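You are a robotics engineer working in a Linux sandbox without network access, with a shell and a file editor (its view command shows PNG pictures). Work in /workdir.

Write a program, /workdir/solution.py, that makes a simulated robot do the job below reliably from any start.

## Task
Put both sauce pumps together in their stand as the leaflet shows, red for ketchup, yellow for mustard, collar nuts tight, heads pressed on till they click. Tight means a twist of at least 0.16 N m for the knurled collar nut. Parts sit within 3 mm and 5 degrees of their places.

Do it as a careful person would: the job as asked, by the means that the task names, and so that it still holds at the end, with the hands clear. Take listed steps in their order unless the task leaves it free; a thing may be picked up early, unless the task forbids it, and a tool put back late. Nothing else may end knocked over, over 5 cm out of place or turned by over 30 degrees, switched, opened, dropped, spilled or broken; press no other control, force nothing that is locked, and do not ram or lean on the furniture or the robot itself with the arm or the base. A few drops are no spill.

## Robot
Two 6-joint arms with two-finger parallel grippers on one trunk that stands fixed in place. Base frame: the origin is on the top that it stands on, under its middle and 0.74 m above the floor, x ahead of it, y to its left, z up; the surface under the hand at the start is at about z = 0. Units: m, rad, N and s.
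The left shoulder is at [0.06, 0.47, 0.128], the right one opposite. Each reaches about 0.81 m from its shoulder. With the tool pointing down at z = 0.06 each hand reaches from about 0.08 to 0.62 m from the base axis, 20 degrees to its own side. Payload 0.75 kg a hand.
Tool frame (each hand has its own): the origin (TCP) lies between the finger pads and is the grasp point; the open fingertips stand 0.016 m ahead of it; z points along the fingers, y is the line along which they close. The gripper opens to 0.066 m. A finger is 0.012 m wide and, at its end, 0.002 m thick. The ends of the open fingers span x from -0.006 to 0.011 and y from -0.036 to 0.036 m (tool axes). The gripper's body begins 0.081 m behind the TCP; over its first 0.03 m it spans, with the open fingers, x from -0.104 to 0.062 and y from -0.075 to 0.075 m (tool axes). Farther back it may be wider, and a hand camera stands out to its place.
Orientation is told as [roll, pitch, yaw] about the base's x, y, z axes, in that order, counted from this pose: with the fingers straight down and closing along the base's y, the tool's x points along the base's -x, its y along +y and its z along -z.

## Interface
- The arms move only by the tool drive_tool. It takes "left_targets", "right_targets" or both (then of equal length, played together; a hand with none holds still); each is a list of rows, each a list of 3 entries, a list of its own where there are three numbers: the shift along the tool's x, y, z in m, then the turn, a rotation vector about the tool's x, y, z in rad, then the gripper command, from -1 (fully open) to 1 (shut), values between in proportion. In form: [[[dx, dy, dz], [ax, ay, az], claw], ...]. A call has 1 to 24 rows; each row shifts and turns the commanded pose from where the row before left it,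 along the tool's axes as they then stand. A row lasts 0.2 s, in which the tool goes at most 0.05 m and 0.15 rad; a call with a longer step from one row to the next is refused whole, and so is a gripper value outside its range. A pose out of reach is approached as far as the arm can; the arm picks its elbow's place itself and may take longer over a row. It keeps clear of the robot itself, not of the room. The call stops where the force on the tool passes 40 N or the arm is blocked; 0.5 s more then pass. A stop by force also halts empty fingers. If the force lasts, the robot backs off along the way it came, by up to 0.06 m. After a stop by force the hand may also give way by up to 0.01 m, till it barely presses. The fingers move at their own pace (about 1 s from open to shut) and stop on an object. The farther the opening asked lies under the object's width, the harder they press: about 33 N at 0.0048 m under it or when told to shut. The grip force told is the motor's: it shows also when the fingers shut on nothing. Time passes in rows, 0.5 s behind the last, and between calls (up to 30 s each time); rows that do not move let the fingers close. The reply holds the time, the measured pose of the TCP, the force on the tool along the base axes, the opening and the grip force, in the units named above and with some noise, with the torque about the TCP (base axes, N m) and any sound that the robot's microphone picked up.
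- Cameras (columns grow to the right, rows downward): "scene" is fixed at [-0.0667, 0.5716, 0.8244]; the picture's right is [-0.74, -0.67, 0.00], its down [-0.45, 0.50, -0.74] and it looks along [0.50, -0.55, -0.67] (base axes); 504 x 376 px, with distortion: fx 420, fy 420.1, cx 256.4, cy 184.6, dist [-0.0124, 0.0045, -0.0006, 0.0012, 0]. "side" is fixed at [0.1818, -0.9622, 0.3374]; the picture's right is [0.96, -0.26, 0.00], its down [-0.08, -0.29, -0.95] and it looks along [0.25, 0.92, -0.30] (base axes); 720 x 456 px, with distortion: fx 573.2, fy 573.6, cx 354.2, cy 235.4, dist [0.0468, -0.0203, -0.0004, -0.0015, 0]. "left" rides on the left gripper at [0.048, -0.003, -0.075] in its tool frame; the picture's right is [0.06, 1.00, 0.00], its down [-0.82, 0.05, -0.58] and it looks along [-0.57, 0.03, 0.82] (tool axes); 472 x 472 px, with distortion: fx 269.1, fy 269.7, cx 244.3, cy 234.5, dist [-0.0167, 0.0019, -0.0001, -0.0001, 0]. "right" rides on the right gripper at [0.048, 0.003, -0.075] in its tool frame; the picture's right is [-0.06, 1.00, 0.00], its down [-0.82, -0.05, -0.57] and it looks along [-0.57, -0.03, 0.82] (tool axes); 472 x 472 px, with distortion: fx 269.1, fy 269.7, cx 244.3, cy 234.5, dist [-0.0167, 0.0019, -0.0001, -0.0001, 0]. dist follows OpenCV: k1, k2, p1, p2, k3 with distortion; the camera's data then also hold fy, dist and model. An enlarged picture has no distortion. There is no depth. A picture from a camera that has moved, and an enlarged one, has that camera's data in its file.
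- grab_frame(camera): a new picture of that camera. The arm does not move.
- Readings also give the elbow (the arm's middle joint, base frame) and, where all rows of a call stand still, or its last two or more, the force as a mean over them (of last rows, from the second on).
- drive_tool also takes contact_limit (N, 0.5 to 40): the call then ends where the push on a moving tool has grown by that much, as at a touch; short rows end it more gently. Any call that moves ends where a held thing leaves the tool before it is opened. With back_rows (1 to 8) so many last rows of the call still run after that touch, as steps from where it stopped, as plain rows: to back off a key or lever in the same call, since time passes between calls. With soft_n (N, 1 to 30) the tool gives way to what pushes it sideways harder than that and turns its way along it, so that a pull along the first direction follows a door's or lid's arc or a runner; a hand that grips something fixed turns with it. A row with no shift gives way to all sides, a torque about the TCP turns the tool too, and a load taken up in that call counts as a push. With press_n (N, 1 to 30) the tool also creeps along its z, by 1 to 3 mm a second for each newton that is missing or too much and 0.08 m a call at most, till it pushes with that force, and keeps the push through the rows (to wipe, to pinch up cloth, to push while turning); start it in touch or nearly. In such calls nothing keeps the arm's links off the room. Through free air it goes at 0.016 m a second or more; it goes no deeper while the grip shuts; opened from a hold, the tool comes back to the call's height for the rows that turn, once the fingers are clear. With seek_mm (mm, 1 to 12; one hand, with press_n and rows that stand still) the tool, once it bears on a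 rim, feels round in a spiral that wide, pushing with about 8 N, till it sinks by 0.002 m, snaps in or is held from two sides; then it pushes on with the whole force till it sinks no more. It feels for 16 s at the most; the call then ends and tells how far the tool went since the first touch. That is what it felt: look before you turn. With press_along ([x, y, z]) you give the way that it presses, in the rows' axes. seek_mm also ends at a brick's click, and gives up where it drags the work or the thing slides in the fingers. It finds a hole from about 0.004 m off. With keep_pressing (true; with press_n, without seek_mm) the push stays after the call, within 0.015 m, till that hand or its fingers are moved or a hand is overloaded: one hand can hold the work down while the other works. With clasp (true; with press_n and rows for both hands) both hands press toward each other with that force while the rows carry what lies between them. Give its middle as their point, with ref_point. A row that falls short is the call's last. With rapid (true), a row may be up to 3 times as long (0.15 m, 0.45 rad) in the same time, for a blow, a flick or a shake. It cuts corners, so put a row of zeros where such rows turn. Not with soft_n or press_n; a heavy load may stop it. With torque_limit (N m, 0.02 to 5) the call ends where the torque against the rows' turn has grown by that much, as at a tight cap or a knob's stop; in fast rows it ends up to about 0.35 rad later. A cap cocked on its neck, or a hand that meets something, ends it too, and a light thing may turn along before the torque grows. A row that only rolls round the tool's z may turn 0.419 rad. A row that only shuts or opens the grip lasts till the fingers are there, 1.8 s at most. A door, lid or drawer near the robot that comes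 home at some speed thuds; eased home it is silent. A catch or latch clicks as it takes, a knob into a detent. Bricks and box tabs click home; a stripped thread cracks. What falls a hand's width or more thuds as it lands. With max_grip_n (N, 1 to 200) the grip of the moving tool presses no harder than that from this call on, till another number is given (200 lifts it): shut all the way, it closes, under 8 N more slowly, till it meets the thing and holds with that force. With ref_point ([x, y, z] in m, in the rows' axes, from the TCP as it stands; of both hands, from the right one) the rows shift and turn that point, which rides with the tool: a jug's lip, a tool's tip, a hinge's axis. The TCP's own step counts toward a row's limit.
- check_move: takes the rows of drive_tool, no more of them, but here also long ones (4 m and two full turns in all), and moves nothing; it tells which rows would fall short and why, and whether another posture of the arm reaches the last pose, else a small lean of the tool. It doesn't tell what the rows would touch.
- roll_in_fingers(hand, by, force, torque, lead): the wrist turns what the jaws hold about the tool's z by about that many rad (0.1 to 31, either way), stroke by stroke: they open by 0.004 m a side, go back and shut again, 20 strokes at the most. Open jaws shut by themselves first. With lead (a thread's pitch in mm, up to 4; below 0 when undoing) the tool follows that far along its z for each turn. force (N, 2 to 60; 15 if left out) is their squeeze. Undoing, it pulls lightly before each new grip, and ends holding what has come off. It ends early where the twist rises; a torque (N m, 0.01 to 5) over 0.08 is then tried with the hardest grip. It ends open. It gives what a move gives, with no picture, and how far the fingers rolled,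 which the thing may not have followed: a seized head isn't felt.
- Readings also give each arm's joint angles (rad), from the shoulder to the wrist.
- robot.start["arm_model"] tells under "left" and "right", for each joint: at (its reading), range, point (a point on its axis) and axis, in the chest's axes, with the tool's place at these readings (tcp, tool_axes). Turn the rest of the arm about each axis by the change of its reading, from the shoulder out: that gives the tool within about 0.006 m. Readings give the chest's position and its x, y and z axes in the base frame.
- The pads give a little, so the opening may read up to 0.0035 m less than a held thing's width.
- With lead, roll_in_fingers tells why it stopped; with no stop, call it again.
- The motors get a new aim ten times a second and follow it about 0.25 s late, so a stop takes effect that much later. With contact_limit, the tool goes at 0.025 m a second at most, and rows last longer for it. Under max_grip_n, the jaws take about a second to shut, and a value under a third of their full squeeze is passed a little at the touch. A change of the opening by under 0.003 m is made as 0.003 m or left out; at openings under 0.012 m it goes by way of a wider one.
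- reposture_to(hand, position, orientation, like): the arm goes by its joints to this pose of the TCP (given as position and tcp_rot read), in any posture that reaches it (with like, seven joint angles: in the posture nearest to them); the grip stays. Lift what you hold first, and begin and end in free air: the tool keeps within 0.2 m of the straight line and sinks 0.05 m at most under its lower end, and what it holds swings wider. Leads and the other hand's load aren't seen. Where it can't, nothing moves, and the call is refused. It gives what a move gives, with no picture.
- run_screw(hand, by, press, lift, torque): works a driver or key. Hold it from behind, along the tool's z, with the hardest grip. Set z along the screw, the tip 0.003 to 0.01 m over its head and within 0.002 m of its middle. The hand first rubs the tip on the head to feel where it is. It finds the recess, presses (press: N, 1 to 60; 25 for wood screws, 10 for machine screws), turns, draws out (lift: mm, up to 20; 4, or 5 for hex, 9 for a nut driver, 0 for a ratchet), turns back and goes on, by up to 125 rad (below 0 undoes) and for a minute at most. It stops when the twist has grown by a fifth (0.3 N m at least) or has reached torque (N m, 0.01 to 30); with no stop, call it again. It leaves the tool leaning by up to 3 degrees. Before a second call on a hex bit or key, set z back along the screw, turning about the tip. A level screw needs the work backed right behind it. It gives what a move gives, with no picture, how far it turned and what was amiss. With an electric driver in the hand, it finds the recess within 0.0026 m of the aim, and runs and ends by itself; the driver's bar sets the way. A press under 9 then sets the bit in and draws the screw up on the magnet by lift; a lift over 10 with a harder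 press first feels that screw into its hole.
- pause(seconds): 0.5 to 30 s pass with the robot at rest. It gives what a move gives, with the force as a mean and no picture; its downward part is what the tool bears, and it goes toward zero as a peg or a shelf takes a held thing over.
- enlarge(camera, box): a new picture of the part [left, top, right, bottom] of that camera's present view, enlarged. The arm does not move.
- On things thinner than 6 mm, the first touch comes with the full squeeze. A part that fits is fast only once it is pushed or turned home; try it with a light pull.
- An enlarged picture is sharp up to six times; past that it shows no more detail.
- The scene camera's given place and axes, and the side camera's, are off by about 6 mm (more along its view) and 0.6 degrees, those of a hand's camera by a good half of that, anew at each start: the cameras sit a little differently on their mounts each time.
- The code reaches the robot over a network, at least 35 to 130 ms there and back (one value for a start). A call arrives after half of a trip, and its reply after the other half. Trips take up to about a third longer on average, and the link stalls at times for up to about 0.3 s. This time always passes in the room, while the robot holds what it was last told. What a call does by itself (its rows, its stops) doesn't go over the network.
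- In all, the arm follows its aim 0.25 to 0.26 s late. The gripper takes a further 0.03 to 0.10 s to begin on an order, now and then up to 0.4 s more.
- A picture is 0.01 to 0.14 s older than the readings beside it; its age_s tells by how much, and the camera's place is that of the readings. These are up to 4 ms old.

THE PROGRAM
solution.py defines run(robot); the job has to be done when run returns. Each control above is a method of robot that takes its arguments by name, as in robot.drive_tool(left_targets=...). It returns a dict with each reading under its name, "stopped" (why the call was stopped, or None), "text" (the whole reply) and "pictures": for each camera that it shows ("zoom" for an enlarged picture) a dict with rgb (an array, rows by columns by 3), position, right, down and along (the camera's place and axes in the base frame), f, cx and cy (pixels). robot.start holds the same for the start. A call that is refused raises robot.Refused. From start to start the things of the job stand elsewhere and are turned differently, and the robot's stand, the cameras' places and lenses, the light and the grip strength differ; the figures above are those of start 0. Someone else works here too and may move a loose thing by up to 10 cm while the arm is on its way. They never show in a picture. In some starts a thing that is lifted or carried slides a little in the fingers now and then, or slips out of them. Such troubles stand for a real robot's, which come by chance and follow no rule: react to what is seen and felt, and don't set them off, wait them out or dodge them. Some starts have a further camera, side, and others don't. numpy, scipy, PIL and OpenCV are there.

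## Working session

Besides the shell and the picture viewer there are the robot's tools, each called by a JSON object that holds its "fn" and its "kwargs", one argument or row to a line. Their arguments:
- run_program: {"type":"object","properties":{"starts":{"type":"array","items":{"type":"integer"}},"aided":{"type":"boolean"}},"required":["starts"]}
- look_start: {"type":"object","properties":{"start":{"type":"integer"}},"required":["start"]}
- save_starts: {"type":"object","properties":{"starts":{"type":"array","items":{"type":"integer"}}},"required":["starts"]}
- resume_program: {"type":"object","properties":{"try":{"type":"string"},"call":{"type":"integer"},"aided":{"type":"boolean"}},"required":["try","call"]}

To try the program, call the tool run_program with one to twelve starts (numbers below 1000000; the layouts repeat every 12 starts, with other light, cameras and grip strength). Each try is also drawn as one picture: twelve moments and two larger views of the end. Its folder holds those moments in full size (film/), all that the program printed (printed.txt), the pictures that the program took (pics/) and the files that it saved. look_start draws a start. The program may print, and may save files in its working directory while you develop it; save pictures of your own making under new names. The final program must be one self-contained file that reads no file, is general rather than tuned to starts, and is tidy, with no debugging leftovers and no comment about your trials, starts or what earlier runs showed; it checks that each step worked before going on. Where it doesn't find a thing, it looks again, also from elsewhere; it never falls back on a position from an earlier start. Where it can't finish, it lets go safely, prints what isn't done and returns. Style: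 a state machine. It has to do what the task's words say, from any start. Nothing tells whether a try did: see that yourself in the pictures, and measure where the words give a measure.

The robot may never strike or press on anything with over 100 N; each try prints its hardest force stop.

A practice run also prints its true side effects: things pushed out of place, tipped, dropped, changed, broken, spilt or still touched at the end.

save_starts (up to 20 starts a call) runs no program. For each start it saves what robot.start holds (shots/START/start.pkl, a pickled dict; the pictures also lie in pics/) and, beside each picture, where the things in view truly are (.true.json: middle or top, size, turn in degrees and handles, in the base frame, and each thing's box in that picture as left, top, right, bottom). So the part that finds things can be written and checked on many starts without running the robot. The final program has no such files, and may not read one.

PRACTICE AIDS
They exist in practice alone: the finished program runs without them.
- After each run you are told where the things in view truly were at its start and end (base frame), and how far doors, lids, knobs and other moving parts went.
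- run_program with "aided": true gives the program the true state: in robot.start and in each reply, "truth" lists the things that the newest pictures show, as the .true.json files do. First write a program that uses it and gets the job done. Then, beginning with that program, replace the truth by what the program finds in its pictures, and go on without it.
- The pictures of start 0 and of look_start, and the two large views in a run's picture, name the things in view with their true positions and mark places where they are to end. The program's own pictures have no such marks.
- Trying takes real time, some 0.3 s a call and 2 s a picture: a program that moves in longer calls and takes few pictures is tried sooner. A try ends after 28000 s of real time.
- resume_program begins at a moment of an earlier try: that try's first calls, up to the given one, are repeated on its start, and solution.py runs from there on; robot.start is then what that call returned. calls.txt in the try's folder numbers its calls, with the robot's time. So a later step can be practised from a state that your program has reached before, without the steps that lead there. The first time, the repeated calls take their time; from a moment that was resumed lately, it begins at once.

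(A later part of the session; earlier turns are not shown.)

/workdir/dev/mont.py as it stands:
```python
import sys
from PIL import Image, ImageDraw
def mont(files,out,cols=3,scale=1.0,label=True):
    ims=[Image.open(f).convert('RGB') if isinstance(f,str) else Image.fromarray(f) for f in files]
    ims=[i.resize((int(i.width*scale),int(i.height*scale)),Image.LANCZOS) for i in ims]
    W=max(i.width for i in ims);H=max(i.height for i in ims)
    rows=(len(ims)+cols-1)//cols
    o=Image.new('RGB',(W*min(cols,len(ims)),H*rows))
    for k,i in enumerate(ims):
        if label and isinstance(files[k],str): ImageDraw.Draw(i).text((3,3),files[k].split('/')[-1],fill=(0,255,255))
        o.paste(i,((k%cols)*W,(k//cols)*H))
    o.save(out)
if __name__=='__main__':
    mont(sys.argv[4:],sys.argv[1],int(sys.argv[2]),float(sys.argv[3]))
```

```bash
cd /workdir && cat src/50_vision.py src/60_arm.py src/70_cell.py
```

```text
# ---------------------------------------------------------------- fitting shapes to pictures

BINS = 8


def picture_pose(picture):
    axes = np.transpose([picture["right"], picture["down"], picture["along"]])
    return pose(picture["position"], Rotation.from_matrix(axes).as_matrix())


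def direction_bin(vectors):
    return np.round(np.arctan2(vectors[..., 1], vectors[..., 0]) * BINS / math.pi).astype(int) % BINS


class Lens:
    """A pinhole camera's picture plane."""

    def __init__(self, picture):
        self.focal, self.centre = picture["f"], np.array([picture["cx"], picture["cy"]])
        self.size = np.array(np.shape(picture["rgb"])[1::-1])

    def project(self, points):
        return points[..., :2] / np.maximum(points[..., 2:], 1e-3) * self.focal + self.centre

    def shows(self, points, border=3):
        spots = self.project(points)
        return (points[..., 2] > 0.02) & (spots > border).all(-1) & (spots < self.size - 1 - border).all(-1)

    def rays(self, spots):
        spots = (np.asarray(spots, float) - self.centre) / self.focal
        return np.concatenate([spots, np.ones_like(spots[..., :1])], -1)

    def trace(self, frame, points, tangents):
        """For edge points of a thing at frame: spots, normals, and the spots' slopes for a step of the frame."""
        placed = apply(frame, points)
        depth = np.maximum(placed[:, 2:], 1e-3)
        by_shift = np.zeros((len(points), 2, 3))
        by_shift[:, 0, 0] = by_shift[:, 1, 1] = 1
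        by_shift[:, :, 2] = -placed[:, :2] / depth
        by_shift *= (self.focal / depth)[:, None]
        by_turn = np.cross((placed - frame[:3, 3])[:, None], by_shift)
        along = np.einsum("nij,nj->ni", by_shift, tangents @ frame[:3, :3].T)
        normals = along[:, ::-1] * (-1, 1) / (np.linalg.norm(along, axis=1, keepdims=True) + 1e-9)
        return self.project(placed), normals, np.concatenate([by_shift, by_turn], 2)


class View(Lens):
    """An undistorted picture with its gradients and, per direction, the distance to the nearest edge."""

    def __init__(self, picture):
        super().__init__(picture)
        self.rgb = np.asarray(picture["rgb"], np.float32)
        smooth = cv2.GaussianBlur(self.rgb, (0, 0), 0.9)
        level = cv2.GaussianBlur(self.rgb.mean(2), (0, 0), 5)[..., None] + 30
        self.gx, self.gy = (cv2.Sobel(smooth, cv2.CV_32F, *order, scale=1 / 8) / level for order in ((1, 0), (0, 1)))
        xx, xy, yy = ((a * b).sum(2) for a, b in ((self.gx, self.gx), (self.gx, self.gy), (self.gy, self.gy)))
        self.faint = max(0.014, 2.5 * float(np.percentile(np.sqrt(xx + yy), 30)))
        scale = 100 * math.sqrt(3) / self.faint
        scaled = [np.clip(g * scale, -32000, 32000).astype(np.int16) for g in (self.gx, self.gy)]
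        edges = cv2.Canny(*scaled, 100, 180, L2gradient=True) > 0
        turn = np.arctan2(2 * xy, xx - yy) / 2 * BINS / math.pi
        self.distance = np.stack([
            cv2.distanceTransform((~edges | (abs(wrap(turn - k, BINS)) > 0.95)).astype(np.uint8), cv2.DIST_L2, 3)
            for k in range(BINS)])
        red, green, blue = smooth.transpose(2, 0, 1) + 4
        table = np.median(smooth[:self.size[1] // 3].sum(2))
        self.colours = {"red": (red > 1.6 * green) & (red > 1.6 * blue),
                        "yellow": (green > 1.9 * blue) & (red > green) & (red < 1.6 * green),
                        "green": (green > 1.25 * red) & (green > 1.1 * blue),
                        "dark": smooth.sum(2) < 0.75 * table}

    def pixels(self, spots):
        return tuple(np.clip(np.rint(spots[..., i]).astype(np.intp), 0, self.size[i] - 1) for i in (1, 0))

    def nearness(self, spots, bins, reach):
        """1 on an edge of the right direction, falling to 0 beyond reach pixels."""
        y, x = self.pixels(spots)
        return np.exp(-0.5 * np.square(np.minimum(self.distance[bins, y, x] / reach, 9)))

    def crossings(self, spots, normals, reach):
        """How far along each normal the likeliest edge lies, and how clear it is (0 to 1)."""
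        offsets = np.arange(-reach - 0.5, reach + 0.6, 0.5)
        places = (spots[:, None] + offsets[:, None] * normals[:, None]).astype(np.float32)
        gx, gy = (cv2.remap(g, places, None, cv2.INTER_LINEAR) for g in (self.gx, self.gy))
        nx, ny = normals[:, None, :1], normals[:, None, 1:]
        profile = np.linalg.norm(gx * nx + gy * ny, axis=2) - np.linalg.norm(gx * ny - gy * nx, axis=2)
        middle = profile[:, 1:-1]
        peaks = (middle >= profile[:, :-2]) & (middle > profile[:, 2:]) & (middle > self.faint)
        merit = peaks * np.sqrt(np.clip(middle, 0, 8 * self.faint)) * np.exp(-0.5 * (offsets[1:-1] / (0.6 * reach)) ** 2)
        rows, best = np.arange(len(spots)), merit.argmax(1) + 1
        before, peak, after = (profile[rows, best + k] for k in (-1, 0, 1))
        found = merit.max(1) > 0
        offset = offsets[best] + 0.25 * (before - after) / np.minimum(before - 2 * peak + after, -1e-9)
        return np.where(found, offset, 0), found * np.clip(peak / (2.5 * self.faint), 0, 1)


class Fit:
    """The step, likely under cov, that lays a thing's visible edges best onto a view's edges."""

    SCATTER = 1.2
    FLOOR = spread(0.1 * MM, 0.1 * MM, 0.2 * MM, 0.15 * DEG, 0.15 * DEG, 0.1 * DEG)
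    SIZE_ERROR = 0.15 * MM

    def __init__(self, view, frame, cov, points, tangents):
        self.view, self.frame, self.points, self.tangents = view, frame, points, tangents
        farther = np.r_[apply(frame, points.mean(0)), 0, 0, 0] * self.SIZE_ERROR / norm(points.std(0))
        floor = self.FLOOR + np.outer(farther, farther)
        self.cov = cov + floor
        self.prior = np.linalg.inv(self.cov)
        _, self.quality, self.step, information, pull = max(map(self.refine, self.search()), key=lambda fit: fit[0])
        soften = np.linalg.inv(np.eye(6) + information @ floor)
        self.information, self.pull = soften @ information, soften @ pull
        self.surprise = math.sqrt(self.step @ self.prior @ self.step)

    def search(self):
        """A few different good steps, found by annealing a cloud of guesses."""
        thin = slice(None, None, 1 + len(self.points) // 160)
        spots, normals, slopes = self.view.trace(self.frame, self.points[thin], self.tangents[thin])
        across, bins = np.einsum("ni,nij->nj", normals, slopes), direction_bin(normals)
        stiffness = across.T @ across / len(across)
        self.blur = math.sqrt(np.trace(stiffness @ self.cov))
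        reach = max(1.5, 0.4 * self.blur)
        random = np.random.default_rng(0)
        guesses = random.standard_normal((2000 if reach > 3 else 500, 6)) @ np.linalg.cholesky(self.cov).T * 1.3
        guesses[0] = 0
        while True:
            moved = spots + (guesses @ slopes.reshape(-1, 6).T).reshape(len(guesses), -1, 2)
            merit = self.view.nearness(moved, bins, reach).mean(1) - 0.004 * ((guesses @ self.prior) * guesses).sum(1)
            ranked = guesses[np.argsort(-merit)[:300]]
            last, reach = reach < 1.3, max(1.2, 0.7 * reach)
            kept = self.distinct(ranked, stiffness, 1.5 if last else 0.7 * reach, 3 if last else 24)
            if last:
                return kept
            jitter = np.linalg.cholesky(np.linalg.inv(2 * self.prior + 3 * stiffness / reach ** 2))
            guesses = np.r_[kept, np.repeat(kept, 30, 0) + random.standard_normal((30 * len(kept), 6)) @ jitter.T]

    @staticmethod
    def distinct(ranked, stiffness, apart, count):
        kept = []
        while len(ranked) and len(kept) < count:
            kept.append(ranked[0])
            gaps = ranked - ranked[0]
            ranked = ranked[((gaps @ stiffness) * gaps).sum(1) > apart ** 2]
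        return np.array(kept)

    def refine(self, step):
        """Robust least squares from this step: merit, quality, step, information and pull."""
        for reach in (4, 3, 3, 2, 2, 2):
            spots, normals, slopes = self.view.trace(nudge(self.frame, step), self.points, self.tangents)
            across = np.einsum("ni,nij->nj", normals, slopes)
            offsets, clear = self.view.crossings(spots, normals, reach)
            weights = clear / (1 + (offsets / (0.4 * reach)) ** 2) / self.SCATTER ** 2
            information = across.T @ (across * weights[:, None])
            pull = across.T @ (weights * (offsets + across @ step))
            step = np.linalg.solve(information + self.prior, pull)
        quality = float(np.mean(np.minimum(2 * clear, 1) * np.exp(-0.5 * (offsets / 1.2) ** 2)))
        return quality - 0.004 * step @ self.prior @ step, quality, step, information, pull
# ---------------------------------------------------------------- one arm

class Arm:
    """Moves one arm by its joints, against their friction, and knows where its tool truly is."""

    ERRORS = spread(*[2 * DEG] * 3, *[4 * DEG] * 3, *[0.004, 0.006, 0.02, 0.02], *[2 * MM] * 3, *[0.4 * DEG] * 3)
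    STRAY = loose(0.7 * MM, 0.15 * DEG)
    MOUNT = spread(3.5 * MM, 3.5 * MM, 5.5 * MM, 0.5 * DEG, 0.5 * DEG, 0.5 * DEG)
    SAG = np.array([0, 0.0033, 0.0005, 0.003, 0.003, 0])
    FRICTION = np.array([0.0018, 0.003, 0.002, 0.002, 0.002, 0.0015])
    FRICTION_BY_LOAD = 0.0013
    STIFFNESS = 280.0
    OPEN = 66 * MM

    def __init__(self, robot, atlas, side):
        self.robot, self.atlas, self.side = robot, atlas, side
        start = robot.start
        self.chain = Chain(start["arm_model"][side], np.array(start["chest position"]))
        self.errors = np.zeros(22)
        self.at = atlas.enrol(self, np.pad(self.ERRORS, (0, 6)) + np.pad(self.STRAY, (16, 0)))
        self.joints = np.array(start[side + "_joint angles"])[self.chain.used]
        self.read(start)
        picture = start["pictures"][side]
        self.lens = Lens(picture)
        self.mount = inv(self.chain.forward(self.joints)) @ picture_pose(picture)
        self.camera = Body(atlas, self, self.mount, self.MOUNT)
        self.command, self.claw, self.held = self.joints.copy(), -1.0, None
        self.way, self.slip = np.zeros(6), -self.SAG * self.chain.loads(self.joints)

    # Where the tool truly is.

    def read(self, reply):
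        self.reply, self.opening = reply, reply[self.side + "_grip_width"]
        axes = Rotation.from_euler("xyz", reply[self.side + "_tcp_rot"]).as_matrix() @ DOWN
        self.place(np.array(reply[self.side + "_joint angles"])[self.chain.used], pose(reply[self.side + "_position"], axes))

    def place(self, near, reading):
        """Takes the joints next to near that give this reading of the tool's pose."""
        self.stand_at(near + np.linalg.lstsq(self.chain.slope(near), between(self.chain.forward(near), reading), 0.01)[0])

    def stand_at(self, joints):
        """Reckons with these joint readings; the part of the error that goes with the posture fades."""
        way = norm(joints - self.joints)
        keep = math.exp(-way / 0.5) * (0.93 if way > 0.003 else 1)
        self.atlas.fade(slice(self.at.stop - 6, self.at.stop), keep, self.STRAY * (1 - keep ** 2))
        self.errors = np.r_[self.errors[:16], self.errors[16:] * keep]
        self.joints = joints
        self.pose = self.tool_at(joints)

    def absorb(self, step):
        self.errors = self.errors + step
        self.pose = self.tool_at(self.joints)

    def bend(self, joints):
        return self.errors[:6] + self.chain.loads(joints) * np.r_[0, self.errors[6:10], 0]

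    def drift(self, frame):
        return lever(frame[:3, 3] - self.chain.shoulder) @ self.errors[10:16] + self.errors[16:]

    def tool_at(self, joints):
        frame = self.chain.forward(joints + self.bend(joints))
        return nudge(frame, self.drift(frame))

    def joints_for(self, goal):
        """The joint readings that put the tool truly at goal; None where the arm can't work."""
        joints = self.chain.inverse(nudge(goal, -self.drift(goal)))
        if joints is None:
            return None
        joints = joints - self.bend(joints)
        return joints if self.chain.allows(joints) else None

    def slope(self):
        by_joint = self.chain.slope(self.joints + self.bend(self.joints))
        slope = np.zeros((6, len(self.atlas.cov)))
        slope[:, self.at] = np.c_[by_joint, (by_joint * self.chain.loads(self.joints))[:, 1:5],
                                  lever(self.pose[:3, 3] - self.chain.shoulder), np.eye(6)]
        return slope

    def picture(self, box=None):
        """A view of this part of the hand camera's picture."""
        box = [0, 0, *self.lens.size] if box is None else box
        picture = self.robot.enlarge(camera=self.side, box=[int(edge) for edge in box])["pictures"]["zoom"]
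        self.place(self.joints, picture_pose(picture) @ inv(self.mount))
        return View(picture)

    # Moving.  A joint trails its command by its sag and by its friction, which acts against its way.

    def lag(self, joints):
        loads = self.chain.loads(joints)
        return self.slip + self.SAG * loads - self.way * (self.FRICTION + self.FRICTION_BY_LOAD * abs(loads))

    def call(self, rows, **options):
        for first in range(0, len(rows), 24):
            self.read(self.robot.drive_tool(**{self.side + "_targets": rows[first:first + 24]}, **options))
            if self.reply["stopped"]:
                self.anchor()
                raise Trouble(f"the {self.side} arm was stopped: {self.reply['stopped']}")

    def anchor(self):
        """After a stop, the robot takes the measured pose for its command."""
        self.command, self.slip = self.joints.copy(), np.zeros(6)

    def rows_to(self, command, pace):
        """Rows that take the command there along a line in the joints, easing in and out."""
        probes = [self.chain.forward(self.command + (command - self.command) * k / 8) for k in range(9)]
        hops = np.array([between(a, b) for a, b in zip(probes, probes[1:])])
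        count = math.ceil(12 * max(np.linalg.norm(hops[:, :3], axis=1).max() / pace,
                                   np.linalg.norm(hops[:, 3:], axis=1).max() / (3 * pace), 0.01))
        share = np.linspace(0, 1, count + 1)
        frames = [self.chain.forward(self.command + (command - self.command) * s) for s in share ** 2 * (3 - 2 * share)]
        self.command = command
        hops = [inv(a) @ b for a, b in zip(frames, frames[1:])]
        return [[hop[:3, 3].tolist(), rotvec(hop).tolist(), self.claw] for hop in hops]

    def still(self, count):
        return [[[0.0] * 3, [0.0] * 3, self.claw]] * count

    def drive(self, path, pace=0.02, learn=0.7):
        """Moves through these joint readings, and learns from how far it then trails."""
        rows = []
        for last, joints in zip([self.joints] + path, path):
            self.way = np.clip(self.way + (joints - last) / 0.002, -1, 1)
            rows += self.rows_to(joints - self.lag(joints), pace)
        self.call(rows + self.still(1))
        self.slip += learn * (self.joints - self.command - self.lag(self.joints))

    def line_to(self, goal, pitch=0.015):
        """Joint readings along the straight way to goal."""
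        step = between(self.pose, goal)
        count = max(1, math.ceil(norm(step[:3]) / pitch), math.ceil(norm(step[3:]) / 0.2))
        path = [self.joints_for(nudge(self.pose, step * (k + 1) / count)) for k in range(count)]
        if any(joints is None for joints in path):
            raise Trouble(f"the {self.side} arm can't reach there")
        return path

    def move(self, goal, within=3 * MM, tries=4, point=(0, 0, 0)):
        """Goes straight to goal and corrects till this point of the tool is that near sideways."""
        for attempt in range(tries + 1):
            miss, turn = apply(goal, point) - apply(self.pose, point), between(self.pose, goal)[3:]
            level, square = abs(miss[2]) < within + 0.7 * MM, norm(turn) < 0.3 * DEG + 5 * within
            if norm(miss[:2]) < within and level and square or attempt == tries:
                return norm(miss[:2])
            axes = self.pose[:3, :3] if square and norm(miss) < 4 * MM else goal[:3, :3]
            self.drive(self.line_to(pose(apply(goal, point) - axes @ point, axes)))

    def lower(self, goal, strides, point=(0, 0, 0), give=4 * MM):
        """Goes down on goal's plumb line by these strides; stops where it stays behind by give.

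        Returns the height of this point of the tool over its place at goal."""
        def offset():
            return apply(self.pose, point) - apply(goal, point)

        aim, trim = offset()[2], np.zeros(3)
        for stride in strides:
            before, aim = offset()[2], aim - stride
            self.drive(self.line_to(shifted(goal, Z * aim + trim)), pace=0.008, learn=0.0)
            if before - offset()[2] > 0.6 * stride:
                trim = np.clip(trim - offset() * (0.6, 0.6, 0), -3 * MM, 3 * MM)
            if offset()[2] - aim > give:
                break
        height = offset()[2]
        self.drive([self.joints], learn=0.0)
        return height

    def push(self, force):
        """Presses straight down with this much more force on what the fingertips touch."""
        torques = self.chain.slope(self.joints)[2] * -force
        self.call(self.rows_to(self.command + torques / self.STIFFNESS, 0.006) + self.still(2))

    def open_to(self, opening):
        self.claw = float(np.clip(1 - 2 * opening / self.OPEN, -1, 1))
        self.call(self.still(3))

    def shut(self, force):
        self.claw = 1.0
        self.call(self.still(4), max_grip_n=force)
# ---------------------------------------------------------------- looking at the things

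class Eyes:
    """Corrects the atlas from the hand cameras' pictures."""

    SURE = 0.5

    def __init__(self, atlas, things):
        self.atlas, self.things = atlas, things

    def visible(self, arm, thing, lens):
        """The thing's edge points and tangents that this lens of the arm's camera shows."""
        eye, frame = arm.camera.pose[:3, 3], thing.pose
        points, tangents = thing.shape.edges(apply(inv(frame), eye))
        placed = apply(frame, points)
        seen = lens.shows(apply(inv(arm.camera.pose), placed))
        fingers = Shape()
        fingers.boxes = hand_boxes(arm.opening)[:2 * len(FINGER_SLABS)]
        for shape, at in [(other.shape, other.pose) for other in self.things] + [(fingers, arm.pose)]:
            back = inv(at)
            seen[seen] = ~shape.hides(apply(back, placed[seen]), apply(back, eye))
        return points[seen], tangents[seen]

    def frame_box(self, arm, things):
        """The square part of the picture that holds these things, wherever they may be."""
        low, high = [], []
        for thing in things:
            points, tangents = self.visible(arm, thing, arm.lens)
            if len(points):
                frame, slope = thing.seen_from(arm.camera)
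                spots, _, slopes = arm.lens.trace(frame, points, tangents)
                margin = 6 + 2.5 * np.sqrt(np.einsum("nij,jk,nik->ni", slopes, self.atlas.doubt(slope), slopes))
                low.append((spots - margin).min(0))
                high.append((spots + margin).max(0))
        if not low:
            return None
        low, high = np.clip(np.min(low, 0), 0, None), np.minimum(np.max(high, 0), arm.lens.size)
        side = int(np.clip(max(high - low), arm.lens.size.min() / 4, arm.lens.size.min()))
        corner = np.clip((low + high - side) / 2, 0, arm.lens.size - side).astype(int)
        return [*corner, *(corner + side)]

    def fit(self, view, arm, thing):
        """The thing's fit to the view and the slope of its pose; None if too little of it shows."""
        points, tangents = self.visible(arm, thing, view)
        if len(points) < 14:
            return None, None
        frame, slope = thing.seen_from(arm.camera)
        fit = Fit(view, frame, self.atlas.doubt(slope), points, tangents)
        return (fit, slope) if len(points) > min(2 * fit.blur, 55) else (None, None)

    def check(self, view, arm, thing):
        """The fit's quality, with the atlas corrected, if the thing is found; 0 if not; None if out of sight."""
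        fit, slope = self.fit(view, arm, thing)
        if fit is None:
            return None
        if fit.quality < self.SURE + min(0.004 * fit.blur, 0.15) - (0.12 if thing.kind == "spring" else 0):
            return 0
        self.atlas.correct(slope, fit.information, fit.pull)
        return fit.quality

    def look(self, arm, things, frame=None):
        """Checks the things in one picture, enlarged round those in frame."""
        view = arm.picture(self.frame_box(arm, frame or things))
        return {thing: self.check(view, arm, thing) for thing in things}

    def calibrate(self, arm, views):
        """Finds the camera's place on the hand from the open fingers, which stay dark in all these views."""
        brightest = np.max([view.rgb for view in views], 0)
        view = View({"rgb": brightest, "f": views[0].focal, "cx": views[0].centre[0], "cy": views[0].centre[1]})
        shape = finger_shape(arm.opening)
        frame, slope = Body.seen_from(arm, arm.camera)
        seen = view.shows(apply(frame, shape.points))
        fit = Fit(view, frame, self.atlas.doubt(slope), shape.points[seen], shape.tangents[seen])
        if fit.quality > self.SURE:
            self.atlas.correct(slope, fit.information, fit.pull)
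        return fit.quality > self.SURE
```

```bash
cd /workdir && cat src/75_finder.py src/80_planner.py
```

```text
# ---------------------------------------------------------------- finding things on the table

class Shot(NamedTuple):
    """A whole picture, and the joint readings that it was taken at."""
    arm: Arm
    joints: np.ndarray
    view: View


class Template:
    """The level edges and the coloured spots of a thing and its load, as they show from above."""

    def __init__(self, root):
        family = [(thing, inv(root.pose) @ thing.pose) for thing in root.family()]

        def open_above(points):
            return ~np.any([thing.shape.hides(apply(inv(at), points), apply(inv(at), Z * 3)) for thing, at in family], 0)

        points = np.concatenate([apply(at, thing.shape.points) for thing, at in family])
        tangents = np.concatenate([thing.shape.tangents @ at[:3, :3].T for thing, at in family])
        kept = np.flatnonzero(open_above(points) & (abs(tangents[:, 2]) < 0.1) & (points[:, 2] > 2 * MM))
        kept = kept[::1 + len(kept) // 70]
        self.points, self.tangents = points[kept], tangents[kept]
        spots = [(apply(at, point), colour or thing.colour) for thing, at in family for point, colour in thing.shape.spots]
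        self.spots = [(point, colour) for point, colour in spots if open_above(point[None])[0]]
        self.radius = max(norm(point[:2]) for point in [*self.points, *(point for point, _ in self.spots)])
        self.cell = max(3 * MM, self.radius / 25)
        period = {"jar": math.pi / 2, "lid": math.pi / 2, "nut": 0.01}.get(root.kind, 2 * math.pi)
        self.yaws = steps(0, period, 1.5 * self.cell / self.radius)[:-1]

    def match(self, view, camera, free, centre, reach):
        """The best few scores and poses on the table within reach of centre; only free pixels count."""
        rim, half = math.ceil(self.radius / self.cell) + 1, math.ceil(reach / self.cell)
        line = np.arange(-half - rim, half + rim + 1) * self.cell
        cells = np.stack(np.meshgrid(line + centre[0], line + centre[1], [0.0], indexing="ij"), -1)[:, :, 0]
        planes, layers = {}, {}

        def plane(height):
            if height not in planes:
                points = apply(inv(camera), cells + Z * height).astype(np.float32)
                spots = view.project(points)
                planes[height] = points, spots, view.shows(points) & free[view.pixels(spots)]
            return planes[height]

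        def layer(height, channel):
            points, spots, usable = plane(height)
            if isinstance(channel, str):
                painted = view.colours[channel][view.pixels(spots)] & usable
                return np.minimum(2 * cv2.blur(painted.astype(np.float32), (3, 3)), 1)
            along = (rot(Z * channel * math.pi / BINS) @ X) @ camera[:3, :3]
            across = (along[:2] * points[..., 2:] - points[..., :2] * along[2])[..., ::-1] * (-1, 1)
            near = view.nearness(spots, direction_bin(across), 0.8 * self.cell * view.focal / abs(points[..., 2]))
            near = (near * usable).astype(np.float32)
            return near - cv2.blur(near, (9, 9))

        def mean(marks):
            total = np.zeros((2 * half + 1, 2 * half + 1), np.float32)
            for point, channel in marks:
                key = round(point[2] / self.cell) * self.cell, channel
                if key not in layers:
                    layers[key] = layer(*key)
                i, j = rim + np.rint(point[:2] / self.cell).astype(int)
                total += layers[key][i:i + len(total), j:j + len(total)]
            return total / max(len(marks), 1)

        scores = []
        for turn in (rot(Z * yaw) for yaw in self.yaws):
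            edges = mean(list(zip(self.points @ turn.T, direction_bin(self.tangents @ turn.T))))
            scores.append(edges + 0.4 * mean([(turn @ point, colour) for point, colour in self.spots]))
        best, turns, found = np.max(scores, 0), np.argmax(scores, 0), []
        for _ in range(3):
            i, j = np.unravel_index(best.argmax(), best.shape)
            found.append((float(best[i, j]), flat(*cells[i + rim, j + rim], self.yaws[turns[i, j]])))
            best[max(i - 6, 0):i + 7, max(j - 6, 0):j + 7] = -1
        return found


class Finder:
    """Finds a thing in some shots; it counts as found only where two of them agree on it."""

    def __init__(self, eyes):
        self.eyes, self.atlas = eyes, eyes.atlas

    def free_pixels(self, shot):
        """The pixels that neither a known thing nor a finger covers."""
        arm, free = shot.arm, np.ones(shot.view.size[::-1], np.uint8)
        fingers = hand_boxes(Arm.OPEN)[:2 * len(FINGER_SLABS)]
        clouds = [apply(thing.pose, thing.shape.cloud) for thing in self.eyes.things]
        for cloud in clouds + [apply(arm.pose, grid(*box.T)) for box in fingers]:
            spots = shot.view.project(apply(inv(arm.camera.pose), cloud)).clip(-5000, 5000)
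            cv2.fillConvexPoly(free, cv2.convexHull(spots.astype(np.int32)), 0)
        return cv2.erode(free, np.ones((5, 5))) > 0

    def guesses(self, template, shots, near):
        found = []
        for shot in shots:
            shot.arm.stand_at(shot.joints)
            camera = shot.arm.camera.pose
            centre, reach = near or (camera[:3, 3] + 0.3 * camera[:3, 2], 0.33 + template.radius)
            matches = template.match(shot.view, camera, self.free_pixels(shot), centre, reach)
            found += [(score, shot, frame) for score, frame in matches if score > 0.15]
        return sorted(found, key=lambda guess: -guess[0])[:10]

    @staticmethod
    def painted(template, thing, shot):
        """The share of the thing's spots that have their colour in this shot."""
        frame, view = inv(shot.arm.camera.pose) @ thing.pose, shot.view
        around = grid((-1.5, 0, 1.5), (-1.5, 0, 1.5))
        return np.mean([view.colours[colour][view.pixels(view.project(apply(frame, point)) + around)].any()
                        for point, colour in template.spots] or [1])

    def confirm(self, template, thing, first, shots):
        """Fits the thing where the template matched in the first shot, then checks it in the others."""
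        first.arm.stand_at(first.joints)
        frame, slope = thing.seen_from(first.arm.camera)
        sight, up = unit(frame[:3, 3]), frame[:3, 2]
        matched = np.zeros((6, 6))
        matched[:3, :3] = (np.eye(3) - np.outer(sight, sight)) / (1.2 * template.cell) ** 2
        matched[3:, 3:] = np.outer(up, up) / (4 * DEG) ** 2
        self.atlas.correct(slope, matched, np.zeros(6))
        quality = self.eyes.check(first.view, first.arm, thing)
        if not quality or self.painted(template, thing, first) < 0.45:
            return False

        def shown(shot):
            shot.arm.stand_at(shot.joints)
            return len(self.eyes.visible(shot.arm, thing, shot.view)[0])

        others = sorted((shot for shot in shots if shot is not first), key=shown, reverse=True)
        votes = [self.eyes.check(shot.view, shot.arm, thing) for shot in others if shown(shot)]
        agreed = [vote for vote in votes if vote]
        return len(agreed) > votes.count(0) / 2 and quality + max(agreed) > (1.15 if template.spots else 1.35)

    def find(self, thing, shots, near=None):
        """Looks for a thing that stands on the table, anywhere or within near = (centre, reach)."""
        family, template = thing.family(), Template(thing)
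        self.eyes.things[:] = [other for other in self.eyes.things if other not in family]
        saved, now = self.atlas.save(), {shot.arm: shot.arm.joints for shot in shots}
        for _, shot, frame in self.guesses(template, shots, near):
            thing.settle(None, frame, on_table(0.1, 30 * DEG))
            self.eyes.things += family
            if self.confirm(template, thing, shot, shots):
                for arm, joints in now.items():
                    arm.stand_at(joints)
                return True
            del self.eyes.things[-len(family):]
            self.atlas.restore(saved)
        self.atlas.restore(saved)
        return False
# ---------------------------------------------------------------- choosing grips and ways

class Handling(NamedTuple):
    """How one kind of part is held and set in (mm, N, degrees)."""
    tips: float
    width: float
    squeeze: float
    steepest: float
    top: float
    entry: float
    turns: int


HANDLING = {
    "jar": Handling(tips=52, width=3, squeeze=30, steepest=30, top=80, entry=32.5, turns=4),
    "lid": Handling(tips=13, width=36, squeeze=20, steepest=30, top=27, entry=7, turns=4),
    "barrel": Handling(tips=96, width=28, squeeze=25, steepest=30, top=104, entry=90, turns=24),
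    "ball": Handling(tips=4, width=14, squeeze=10, steepest=60, top=14, entry=0, turns=24),
    "spring": Handling(tips=38, width=19.5, squeeze=10, steepest=60, top=56, entry=35, turns=24),
    "piston": Handling(tips=58, width=11.6, squeeze=20, steepest=60, top=88, entry=25, turns=24),
    "nut": Handling(tips=7, width=46, squeeze=20, steepest=30, top=26, entry=85, turns=24),
    "head": Handling(tips=6, width=31.5, squeeze=25, steepest=30, top=24, entry=12, turns=1),
}
PAD, TIP = np.array([(2, 0, 10), (2.5, 0, 13)]) * MM
POLE = np.concatenate([circle(16) * (0.055 if z < 0.09 else 0.03) + Z * z for z in steps(0, 0.6, 0.02)])


def grips(kind):
    """Tool poses in the part's frame, with their tilts."""
    handling = HANDLING[kind]
    if kind == "jar":
        holds = [(rot(Z * k * 90 * DEG) @ Y * 36 * MM, (k + flip) * 90 * DEG) for k in range(4) for flip in (0, 2)]
    else:
        holds = [(0 * Z, k * 15 * DEG) for k in range(24) if kind != "head" or 3 <= k % 12 <= 9]
    for tilt in np.arange(0, handling.steepest + 1, 10) * DEG:
        height = handling.tips + 6 * math.cos(tilt) + 6 * math.sin(tilt)
        for point, azimuth in holds:
            axes = tool_axes(azimuth, tilt)
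            yield pose(Z * 7 * MM - axes @ TIP if kind == "ball" else point + Z * height * MM - axes @ PAD, axes), tilt


def gap(points, boxes):
    """The least distance from these points to these boxes, up to 5 cm; below zero inside."""
    points = points[((points > boxes[:, 0].min(0) - 0.05) & (points < boxes[:, 1].max(0) + 0.05)).all(1)]
    return float((abs(points[:, None] - boxes.mean(1)) - (boxes[:, 1] - boxes[:, 0]) / 2).max(2).min(initial=0.05))


def corners(boxes):
    return np.concatenate([grid(*box.T) for box in boxes])


class Space:
    """What a hand, and the part that it carries, must keep clear of."""

    def __init__(self, things, opening, part=None, in_tool=None):
        self.cloud = np.concatenate([apply(thing.pose, thing.shape.cloud) for thing in things if thing is not part] + [POLE])
        self.bodies = [(np.eye(4), hand_boxes(opening))]
        if in_tool is not None:
            self.bodies.append((in_tool, part.shape.bounds()))
        self.corners = np.concatenate([apply(frame, corners(boxes)) for frame, boxes in self.bodies])

    def gap(self, tool):
        table = apply(tool, self.corners)[:, 2].min()
        return min([table] + [gap(apply(inv(tool @ frame), self.cloud), boxes) for frame, boxes in self.bodies])

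    def cost(self, arm, tool, rise):
        """How awkward it is to come straight down to this tool pose from so far above."""
        cost = 0.0
        for height in (rise, 0.0):
            joints = arm.joints_for(shifted(tool, Z * height))
            if joints is None:
                return math.inf
            cost += (max(0, arm.chain.stretch(joints) - 0.92) / 0.04) ** 2 + 0.1 * joints[5] ** 2 + 0.3 * joints[3] ** 2
        least = min(self.gap(shifted(tool, Z * height)) for height in steps(0, rise, 0.025))
        return cost + (max(0, 0.012 - least) / 0.005) ** 2 if least > 0.5 * MM else math.inf

    def passable(self, arm, start, end, ends):
        """Whether the line between these joints keeps clear, the more so the farther from the way's ends."""
        count = 2 + int(abs((end - start) * (0.6, 0.6, 0.45, 0.3, 0.3, 0.15)).sum() / 0.02)
        for share in sorted(np.linspace(0, 1, count), key=lambda s: abs(s - 0.5)):
            tool = arm.tool_at(start + (end - start) * share)
            need = min([0.025] + [least + 0.3 * norm(between(tool, at) * (1, 1, 1, 0.1, 0.1, 0.1)) for at, least in ends])
            if self.gap(tool) < need:
                return False
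        return True

    def route(self, arm, goal):
        """Joint readings that lead to goal clear of everything."""
        start, end = arm.joints, arm.joints_for(goal)
        if end is None:
            raise Trouble(f"the {arm.side} arm can't reach there")
        ends = [(at, self.gap(at) - 2 * MM) for at in (arm.pose, goal)]
        if self.passable(arm, start, end, ends):
            return [end]
        random = np.random.default_rng(0)

        def stops(near, leg):
            found = []
            for _ in range(150):
                lift, back, side = random.uniform(0, 1, 3) * (0.2, 0.25, 0.3) * random.uniform(0.2, 1)
                tool = arm.tool_at(near + ((start + end) / 2 - near) * random.uniform(0, 1) ** 2)
                inward = unit((arm.chain.shoulder - tool[:3, 3]) * (1, 1, 0))
                joints = arm.joints_for(shifted(tool, Z * lift + inward * back + np.cross(Z, inward) * side * random.uniform(-1, 1)))
                if joints is not None:
                    found.append(joints)
            found.sort(key=lambda joints: norm(joints - start) + norm(joints - end))
            return list(itertools.islice((joints for joints in found if self.passable(arm, *leg(joints), ends)), 12))

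        firsts = stops(start, lambda joints: (start, joints))
        for first in firsts:
            if self.passable(arm, first, end, ends):
                return [first, end]
        for first, second in itertools.product(firsts, stops(end, lambda joints: (joints, end))):
            if self.passable(arm, first, second, ends):
                return [first, second, end]
        raise Trouble(f"no clear way for the {arm.side} arm")


def wide(kind):
    """The opening with which the fingers go round a part."""
    return min(Arm.OPEN, (HANDLING[kind].width + 20) * MM)


def hover(kind):
    """How far above its grip the hand waits and looks."""
    return max(HANDLING[kind].top - HANDLING[kind].tips + 18, 35) * MM


def turned(goal, kind):
    """All poses of the part that count as being at goal."""
    return [goal @ flat(yaw=2 * math.pi * k / HANDLING[kind].turns) for k in range(HANDLING[kind].turns)]


def best_grip(things, arm, part, start, goal, entry):
    """Cost, grip at start and grip at goal for one arm to move the part; a ball may turn in between."""
    kind = part.kind
    space, known = Space(things, wide(kind), part), {}

    def delivery(grip):
        costs = []
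        for frame in turned(goal, kind):
            key = tuple(np.round(frame @ grip, 4).ravel())
            if key not in known:
                known[key] = space.cost(arm, frame @ grip, entry + 0.015)
            costs.append(known[key])
        return min(costs)

    def steep(tilt):
        return (tilt / (15 * DEG)) ** 2

    best = (math.inf, None, None)
    if kind == "ball":
        costs = [[(space.cost(arm, at @ grip, hover(kind)) + steep(tilt) / 4, grip) for grip, tilt in grips(kind)] for at in (start, goal)]
        (taking, first), (giving, second) = (min(options, key=lambda option: option[0]) for options in costs)
        return taking + giving, first, second
    for grip, tilt in grips(kind):
        if steep(tilt) < best[0]:
            cost = steep(tilt) + space.cost(arm, start @ grip, hover(kind))
            if cost < best[0]:
                best = min(best, (cost + delivery(grip), grip, grip), key=lambda option: option[0])
    return best
```

```bash
cd /workdir && cat dev/t6.py dev/dbg.py dev/t7.py dev/off.py dev/a10.py
```

```text
SEAT = dict(jar=('stand', BAY_FLOOR), lid=('jar', 73), barrel=('lid', -63), ball=('barrel', 3.5), spring=('barrel', 19), piston=('barrel', 60.5), nut=('lid', 19), head=('piston', 76))
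class Job:
    def __init__(self, robot):
        self.robot, self.atlas, self.things = robot, Atlas(), []
        self.arms = {s: Arm(robot, self.atlas, s) for s in ('left', 'right')}
        self.eyes = Eyes(self.atlas, self.things); self.done = {}
    def add(self, *a): self.things.append(Thing(self.atlas, *a)); return self.things[-1]
    def space(self, arm): return Space(self.things, arm.opening, arm.held, arm.held and arm.held.local)
    def travel(self, arm, goal): arm.drive(self.space(arm).route(arm, goal), pace=0.04)
    def pick(self, arm, part, grip):
        h = HANDLING[part.kind]; say('PICK', part.name, arm.side, 'tilt', math.acos(-grip[2, 2]) / DEG)
        arm.open_to(wide(part.kind))
        self.travel(arm, shifted(part.pose @ grip, Z * hover(part.kind)))
        if not self.eyes.look(arm, part.lineage(), [part])[part]: raise Trouble('lost')
        arm.move(shifted(part.pose @ grip, Z * (h.top - h.tips + 3) * MM), 1.5 * MM, 2, PAD)
        self.eyes.look(arm, part.lineage(), [part])
        say('miss', arm.move(part.pose @ grip, 1.2 * MM, 4, PAD))
        if not self.eyes.look(arm, [part])[part]: raise Trouble('lost')
        arm.shut(h.squeeze); say('width', arm.opening * 1e3, arm.reply[arm.side + '_grip_force'])
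        local = inv(arm.pose) @ part.pose; step = between(local, inv(grip)); say('off', step * U6)
        part.settle(arm, nudge(local, step * (0, 1, 0, 1, 0, 1)), spread(1 * MM, .5 * MM, 1 * MM, 2 * DEG, 2 * DEG, 2 * DEG)); arm.held = part
        arm.move(shifted(arm.pose, Z * 35 * MM), 5 * MM, 1)
        self.eyes.look(arm, [part]); say('inhand', between(inv(grip), part.local) * U6, 'width', arm.opening * 1e3)
    def place(self, arm, part, seat, local, depth):
        h = HANDLING[part.kind]; say('PLACE', part.name)
        space = Space(self.things, wide(part.kind), part)
        upright = lambda: seat.pose @ local if seat else local
        turn = min(turned(np.eye(4), part.kind), key=lambda t: space.cost(arm, upright() @ t @ inv(part.local), depth + .015))
        goal = lambda: upright() @ turn @ inv(part.local)
        high = next(x for x in (.035, .025, .015) if arm.joints_for(shifted(goal(), Z * (depth + x))) is not None)
        self.travel(arm, shifted(goal(), Z * (depth + high)))
        return goal, upright
    def align(self, arm, part, seat, goal, upright, depth, off=np.zeros(3)):
        part.loosen(loose(.5 * MM, 1.5 * DEG))
        watch = (seat.lineage() if seat else []) + [part]
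        self.eyes.look(arm, watch)
        for i in range(4):
            m = arm.move(shifted(goal(), Z * (depth + 3 * MM) + off), .6 * MM, 4, part.local[:3, 3])
            self.eyes.look(arm, watch, watch[-2:])
            miss = (part.pose - upright())[:3, 3] - off; say('align', m * 1e3, miss * 1e3, 'lean', lean(part.pose) / DEG)
            if norm(miss[:2]) < .8 * MM: break
    def seek(self, arm, part, upright, press, mm):
        t = time.time()
        r = self.robot.drive_tool(**{arm.side + '_targets': arm.still(2)}, press_n=press, seek_mm=mm, press_along=(arm.pose[:3, :3].T @ -Z).tolist()); arm.read(r); arm.anchor()
        say('SEEK real', time.time() - t, r['t'], r['stopped'], r[arm.side + '_force'], [l for l in r['text'].split('\n') if not l.startswith(('left', 'right', 'chest', 't:'))], (part.pose - upright())[:3, 3] * 1e3)
        return (part.pose - upright())[2, 3]
    def release(self, arm, part, seat):
        arm.open_to(min(wide(part.kind), arm.opening + 12 * MM))
        part.settle(seat, inv(seat.pose) @ part.pose if seat else part.pose, loose(1 * MM, 2 * DEG)); arm.held = None
        if part.kind in ('ball', 'spring'): part.settle(seat, flat(z=SEAT[part.kind][1] * MM), loose(.1 * MM, .1 * DEG))
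        if part.kind == 'piston': part.loosen(spread(0, 0, 5 * MM, 0, 0, 0))
        for t in seat.lineage()[1:]: t.loosen(spread(.7 * MM, .7 * MM, 0, 0, 0, .5 * DEG))
        arm.move(shifted(arm.pose, Z * hover(part.kind)), 5 * MM, 1)
        self.eyes.look(arm, part.lineage()); say('released', part.local[:3, 3] * 1e3, lean(part.local) / DEG, heading(part.local[:3, 0]) / DEG)
        self.truth()
    def truth(self):
        for t in D.truth:
            if np.hypot(t['centre'][0] - .385, t['centre'][1] + .144) < .09: say('   T', t['name'], np.array(t['centre']) * 1e3, t.get('yaw'), t.get('tilt'))
    def install(self, part, colour):
        arm = self.arms['right']; k = part.kind; h = HANDLING[k]
        seat = self.done[SEAT[k][0], colour]; local = flat(z=SEAT[k][1] * MM) if k != 'jar' else flat(BAY_X[colour] * MM, BAY_Y * MM, BAY_FLOOR * MM)
        depth = h.entry * MM; stop = dict(ball=106, spring=69).get(k)
        if stop: local = flat(z=stop * MM); depth = (104 - stop) * MM if k == 'spring' else 0
        if k == 'piston': depth = .029
        if k == 'nut': depth = (self.done['piston', colour].pose - seat.pose @ local)[2, 3] + .088
        if k == 'head': local = inv(seat.pose) @ pose(apply(seat.pose, local[:3, 3]), self.things[0].pose[:3, :3])
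        cost, grip, grip2 = best_grip(self.things, arm, part, part.pose, seat.pose @ local, depth)
        self.pick(arm, part, grip)
        if k == 'ball': part.settle(arm, inv(grip2), loose(1 * MM, .1 * DEG))
        goal, upright = self.place(arm, part, seat, local, depth)
        for attempt in range(5):
            test = k in SEEKS and attempt == 0
            self.align(arm, part, seat, goal, upright, depth, np.array([2, 1.5, 0]) * MM * test)
            if k == 'ball': break
            left = (part.pose - upright())[2, 3]
            strides = [.004] * 3; rest = left - .012 - .003
            if rest > .002: n = math.ceil(rest / .015); strides += [rest / n] * n
            if not stop: strides += [.003] * 7
            n0 = len(D.moves)
            height = self.seek(arm, part, upright, 8, 4) if test else arm.lower(goal(), strides, part.local[:3, 3])
            say('height', height * 1e3)
            for c, _, _, r in D.moves[n0:]: say('      F', c, r['right_position'], r['right_force'], [l for l in r['text'].split('\n') if not l.startswith(('left', 'right', 'chest', 't:'))])
            part.loosen(loose(.5 * MM, 1.5 * DEG))
            self.eyes.look(arm, seat.lineage() + [part], [seat, part]); say('inhand', between(inv(grip), part.local) * U6, 'at', (inv(seat.pose) @ part.pose)[:3, 3] * 1e3)
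            if (part.pose - upright())[2, 3] < dict(spring=8, piston=12, nut=14).get(k, 2) * MM: break
            arm.move(shifted(goal(), Z * (depth + 4 * MM)), 2 * MM, 1, part.local[:3, 3])
        else: raise Trouble('no seat')
        self.done[k, colour] = part
        if k in ('nut', 'head'): return
        self.release(arm, part, seat)
        if stop: part.settle(seat, flat(z=SEAT[k][1] * MM), loose(.1 * MM, .1 * DEG))
        self.things[0].loosen(on_table(1 * MM, .5 * DEG) * np.array([1, 1, 0, 0, 0, 1]))
def run(robot):
    robot = Spy(robot)
    try: go(robot)
    finally: finish()
SEEKS = ()
def extra(r): return [l for l in r['text'].split('\n') if not l.startswith(('left', 'right', 'chest', 't:'))]
def go(robot):
    job = restore('016_start0', 278); arm = job.arms['right']; nut = job.P['nut']; lid = job.P['lid']; piston = job.P['piston']; head = arm.held
    def tr(): arm.picture(); say([(t['name'], t['centre'], t['yaw'], t['tilt']) for t in D.truth if t['name'].startswith('yellow')])
    local = inv(piston.pose) @ pose(apply(piston.pose, Z * 80.5 * MM), job.things[0].pose[:3, :3])
    goal = piston.pose @ local @ inv(head.local)
    say('height', 1e3 * arm.lower(goal, [.004, .004, .003, .003, .003, .003], head.local[:3, 3]), arm.reply['right_force']); tr()
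    job.release(arm, head, piston); tr()
    arm.shut(20); top = apply(head.pose, Z * 24 * MM); tip = np.array([2.8, 0, 16]) * MM; axes = tool_axes(heading(-arm.pose[:3, 0]))
    g = pose(top - axes @ tip, axes)
    arm.move(shifted(g, Z * 4 * MM), 1 * MM, 3, tip); say('touch', 1e3 * arm.lower(g, [.003] * 5, tip, 2.5 * MM)); tr(); checkpoint(job, 'touch')
    for i in range(8):
        arm.push(4); r = arm.reply; say('push', 4 * i + 4, (apply(arm.pose, tip) - top) * 1e3, r['right_mean force'], extra(r)); tr()
        if 'click' in r['text']: break
    arm.drive([arm.joints], learn=0); arm.move(shifted(arm.pose, Z * 40 * MM), 5 * MM, 1); arm.open_to(.06); tr()
    head.loosen(loose(2 * MM, 3 * DEG)); job.eyes.look(arm, head.lineage() + [nut], [head, lid]); say(head.local[:3, 3] * 1e3)
# ---- development hooks
import pickle, time, os
np.set_printoptions(precision=1, suppress=True, linewidth=200)
U6 = np.r_[[1000] * 3, [1 / DEG] * 3]
LOG = open('log.txt', 'w', buffering=1)
def say(*a): print(*a, file=LOG)
class D: n = 0; ov = None; view = None; moves = []; calls = 0; robot = None; truth = {}; save = True
def flush():
    if D.ov is not None and D.save:
        os.makedirs('ov', exist_ok=True); cv2.imwrite('ov/%03d.jpg' % D.n, D.ov[..., ::-1], [1, 88])
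    D.ov = None
_init = Fit.__init__
def _fit(self, view, frame, cov, points, tangents):
    t = time.time(); _init(self, view, frame, cov, points, tangents)
    if D.view is not view:
        flush(); D.n += 1; D.view = view; D.ov = cv2.resize(view.rgb.astype(np.uint8), None, fx=1.5, fy=1.5, interpolation=cv2.INTER_CUBIC)
    if D.ov is not None:
        for f, c, r in ((frame, (255, 0, 255), 4), (nudge(frame, self.step), (0, 255, 255) if self.quality > Eyes.SURE else (0, 0, 255), 7)):
            for u in view.project(apply(f, points)): cv2.circle(D.ov, tuple(int(v) for v in np.round(((u + .5) * 1.5 - .5) * 8)), r, c, -1, cv2.LINE_AA, 3)
    D.last = 'n%d q%.2f b%.0f s%.1f %s' % (len(points), self.quality, self.blur, self.surprise, self.step * U6)
Fit.__init__ = _fit
_efit = Eyes.fit
def _efit2(self, view, arm, thing):
    r = _efit(self, view, arm, thing)
    say('  ov%03d c%d %s x%.1f %-13s' % (D.n, D.calls, arm.side[0], view.focal / 269, thing.name), D.last if r[0] else 'unseen')
    return r
Eyes.fit = _efit2
class Spy:
    def __init__(s, r): D.robot = s; s.r = r; s.start = r.start; s.Refused = r.Refused; s.note(r.start)
    def note(s, r):
        if r.get('truth'):
            t = r['truth']; D.truth = t['things'] if isinstance(t, dict) and 'things' in t else t
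    def __getattr__(s, k):
        f = getattr(s.r, k)
        def g(**a):
            D.calls += 1; r = f(**a); s.note(r)
            if k not in ('enlarge', 'grab_frame'): D.moves.append((D.calls, k, a, {x: y for x, y in r.items() if x not in ('pictures', 'truth')}))
            return r
        return g
_drive = Arm.drive
DR = []
def _drive2(self, path, *a, **k):
    b = self.joints.copy(); l = self.slip.copy(); _drive(self, path, *a, **k)
    DR.append((D.calls, self.side, b, path, self.command.copy(), self.joints.copy(), l, self.chain.loads(self.joints)))
    say('    c%d %s drive %s miss %s lag %s xyz %s' % (D.calls, self.side[0], np.round((path[-1] - b) * 1e3).astype(int), np.round((self.joints - path[-1]) * 1e3).astype(int), np.round((self.joints - self.command) * 1e3).astype(int), between(self.tool_at(path[-1]), self.pose)[:3] * 1e3))
Arm.drive = _drive2
def finish():
    flush(); pickle.dump((D.moves, DR), open('moves.pkl', 'wb'))
import io
class _P(pickle.Pickler):
    def persistent_id(s, o):
        if o is D.robot: return 'robot'
        if isinstance(o, type) and globals().get(o.__name__) is o: return 'class:' + o.__name__
        for k, v in SHAPES.items():
            if o is v: return 'shape:' + k
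class _U(pickle.Unpickler):
    def persistent_load(s, p): return D.robot if p == 'robot' else SHAPES[p[6:]] if p.startswith('shape:') else globals()[p[6:]]
def checkpoint(job, tag=''):
    for a in job.arms.values(): a.reply = {k: v for k, v in a.reply.items() if k not in ('pictures', 'truth')}
    with open('ck_%04d.pkl' % D.calls, 'wb') as f: _P(f).dump(job)
    say('CHECKPOINT', D.calls, tag, 'real %.0f' % (time.time() - T0))
def restore(run, call):
    D.calls = call
    return _U(open('/workdir/runs/%s/ck_%04d.pkl' % (run, call), 'rb')).load()
T0 = time.time()
OUTLOOKS = [(45, .30, 10), (78, .30, 10), (115, .22, 0), (70, .17, 0), (20, .17, 0), (10, .32, 10), (50, .42, 20), (-15, .25, 0)]
def run(robot):
    robot = Spy(robot); atlas = Atlas(); T = []; t0 = time.time()
    for side in ('right', 'left'):
        arm = Arm(robot, atlas, side); s = 1 if side == 'right' else -1
        for b, r, t in OUTLOOKS:
            p = arm.chain.shoulder * (1, 1, 0) + rot(Z * s * b * DEG) @ X * r + Z * .32
            q = arm.joints_for(pose(p, tool_axes(s * b * DEG, t * DEG)))
            if q is None: print('no', side, b); continue
            arm.drive([q], pace=.045)
            if b != -15: arm.picture(); T.append((side, D.truth))
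    pickle.dump(T, open('truth.pkl', 'wb')); say(t0, time.time())
import glob,json,pickle,sys,os,time
sys.path.insert(0,'/workdir')
exec('\n\n'.join(open(f).read() for f in sorted(glob.glob('/workdir/src/*.py'))))
from PIL import Image
from mont import mont
np.set_printoptions(precision=1,suppress=True,linewidth=200)
U6 = np.r_[[1000] * 3, [1 / DEG] * 3]
def load(f):
    d=json.load(open(f[:-4]+'.json')); d['rgb']=np.array(Image.open(f).convert('RGB')); return d
class Fake:
    def __init__(s,n): s.start=pickle.load(open(f'/workdir/shots/{n}/start.pkl','rb'))
def show(arm,pic):
    reading=picture_pose(pic)@inv(arm.mount); arm.place(arm.chain.inverse(reading),reading); return View(pic)
def scene0(atlas):
    things=[]
    def add(kind, name, parent, local, cov): things.append(Thing(atlas, kind, name, parent, local, cov)); return things[-1]
    r = math.radians; c = on_table(1 * MM, 1 * DEG)
    add('stand', 'stand', None, flat(.375, -.144, 0, r(-85)), c)
    add('jar', 'jar L', None, flat(.378, .032, 0, r(-84)), c); add('jar', 'jar R', None, flat(.391, -.323, 0, r(-77)), c)
    add('lid', 'lid L', None, flat(.213, .03, 0, r(-100)), c); add('lid', 'lid R', None, flat(.191, -.341, 0, r(-76)), c)
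    add('nut', 'nut L', None, flat(.366, .139), c); add('nut', 'nut R', None, flat(.365, -.489), c)
    add('head', 'head L', None, flat(.2, .165, 0, r(-80)) @ flat(0, .0215), c)
    for n, f in (('L', flat(.508, .196, 0, r(-85))), ('R', flat(.502, -.486, 0, r(91)))):
        rack = add('rack', 'rack ' + n, None, f @ flat(.066), c)
        for k, x, z in (('barrel', -66, 5), ('spring', -16, 5), ('piston', 30, 5), ('ball', 74, 15)): add(k, k + ' ' + n, rack, flat(x * MM, 0, z * MM), loose(.5 * MM, 1 * DEG))
    return things
exec(open('/workdir/dev/off.py').read())
RACKED = {"barrel": (-66, 5), "spring": (-16, 5), "piston": (30, 5), "ball": (74, 15)}
V=len(sys.argv)>2
if V:
    _ef=Eyes.fit
    def ef(s,view,arm,thing):
        r=_ef(s,view,arm,thing)
        if r[0]: print('     ',view.name,thing.kind,'n%d q%.2f b%.0f s%.1f'%(len(r[0].points),r[0].quality,r[0].blur,r[0].surprise))
        return r
    Eyes.fit=ef
    _g=Finder.guesses
    def g(s,*a):
        r=_g(s,*a); print('  guesses',[(round(x[0],2),x[1].view.name,np.round(x[2][:2,3],3).tolist()) for x in r[:5]]); return r
    Finder.guesses=g
def survey(n):
    d=f'/workdir/runs/018_start{n}'; fs=sorted(glob.glob(d+'/pics/*_zoom.png')); T=pickle.load(open(d+'/truth.pkl','rb'))
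    atlas=Atlas(); things=[]; eyes=Eyes(atlas,things); fin=Finder(eyes); arms={s:Arm(Fake(n),atlas,s) for s in('left','right')}; shots=[]
    truth={(t['name'],tuple(t['centre'])):t for _,l in T for t in l}
    for i,(f,(side,_)) in enumerate(zip(fs,T)):
        if i%7==6: continue
        v=show(arms[side],load(f)); v.name=f[-12:-9]; shots.append(Shot(arms[side],arms[side].joints,v))
    cal=[eyes.calibrate(a,[s.view for s in shots if s.arm is a]) for a in arms.values()]
    want=[Thing(atlas,'stand'),Thing(atlas,'leaflet')]
    for k in('rack','head','lid','jar','nut'):
        for c in('red','yellow'):
            want.append(Thing(atlas,k,c))
            if k=='rack':
                for p,(x,z) in RACKED.items(): Thing(atlas,p,c,want[-1],flat(x*MM,0,z*MM),loose(.5*MM,1*DEG))
    t0=time.time(); ok={}
    for t in want:
        if V: print(t)
        ok[t]=fin.find(t,shots)
    out=''
    for t in want:
        if not ok[t]: out+=f' {t.kind}:MISSING'; continue
        p=apply(t.pose,dict(head=(0,-.0215,0),leaflet=(0,.1,0)).get(t.kind,(0,0,0)))
        c=[x for x in truth.values() if x['name'].split()[-1]==t.kind and not(t.kind=='head' and t.colour=='yellow')]
        e=min(c,key=lambda x:norm(p[:2]-x['centre'][:2])) if c else None
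        out+=' %s %s'%(t.kind[:2],'?' if e is None else '%.0f/%.0f'%(norm(p[:2]-e['centre'][:2])*1e3,wrap(heading(t.pose[:3,0])/DEG-e['yaw'],dict(jar=90,lid=90,nut=1e-3).get(t.kind,360))))
    print(n,cal,'%.0fs'%(time.time()-t0),out,flush=True)
    return atlas,arms,things,want
if __name__=='__main__':
    for n in sys.argv[1].split(','): survey(int(n))
```

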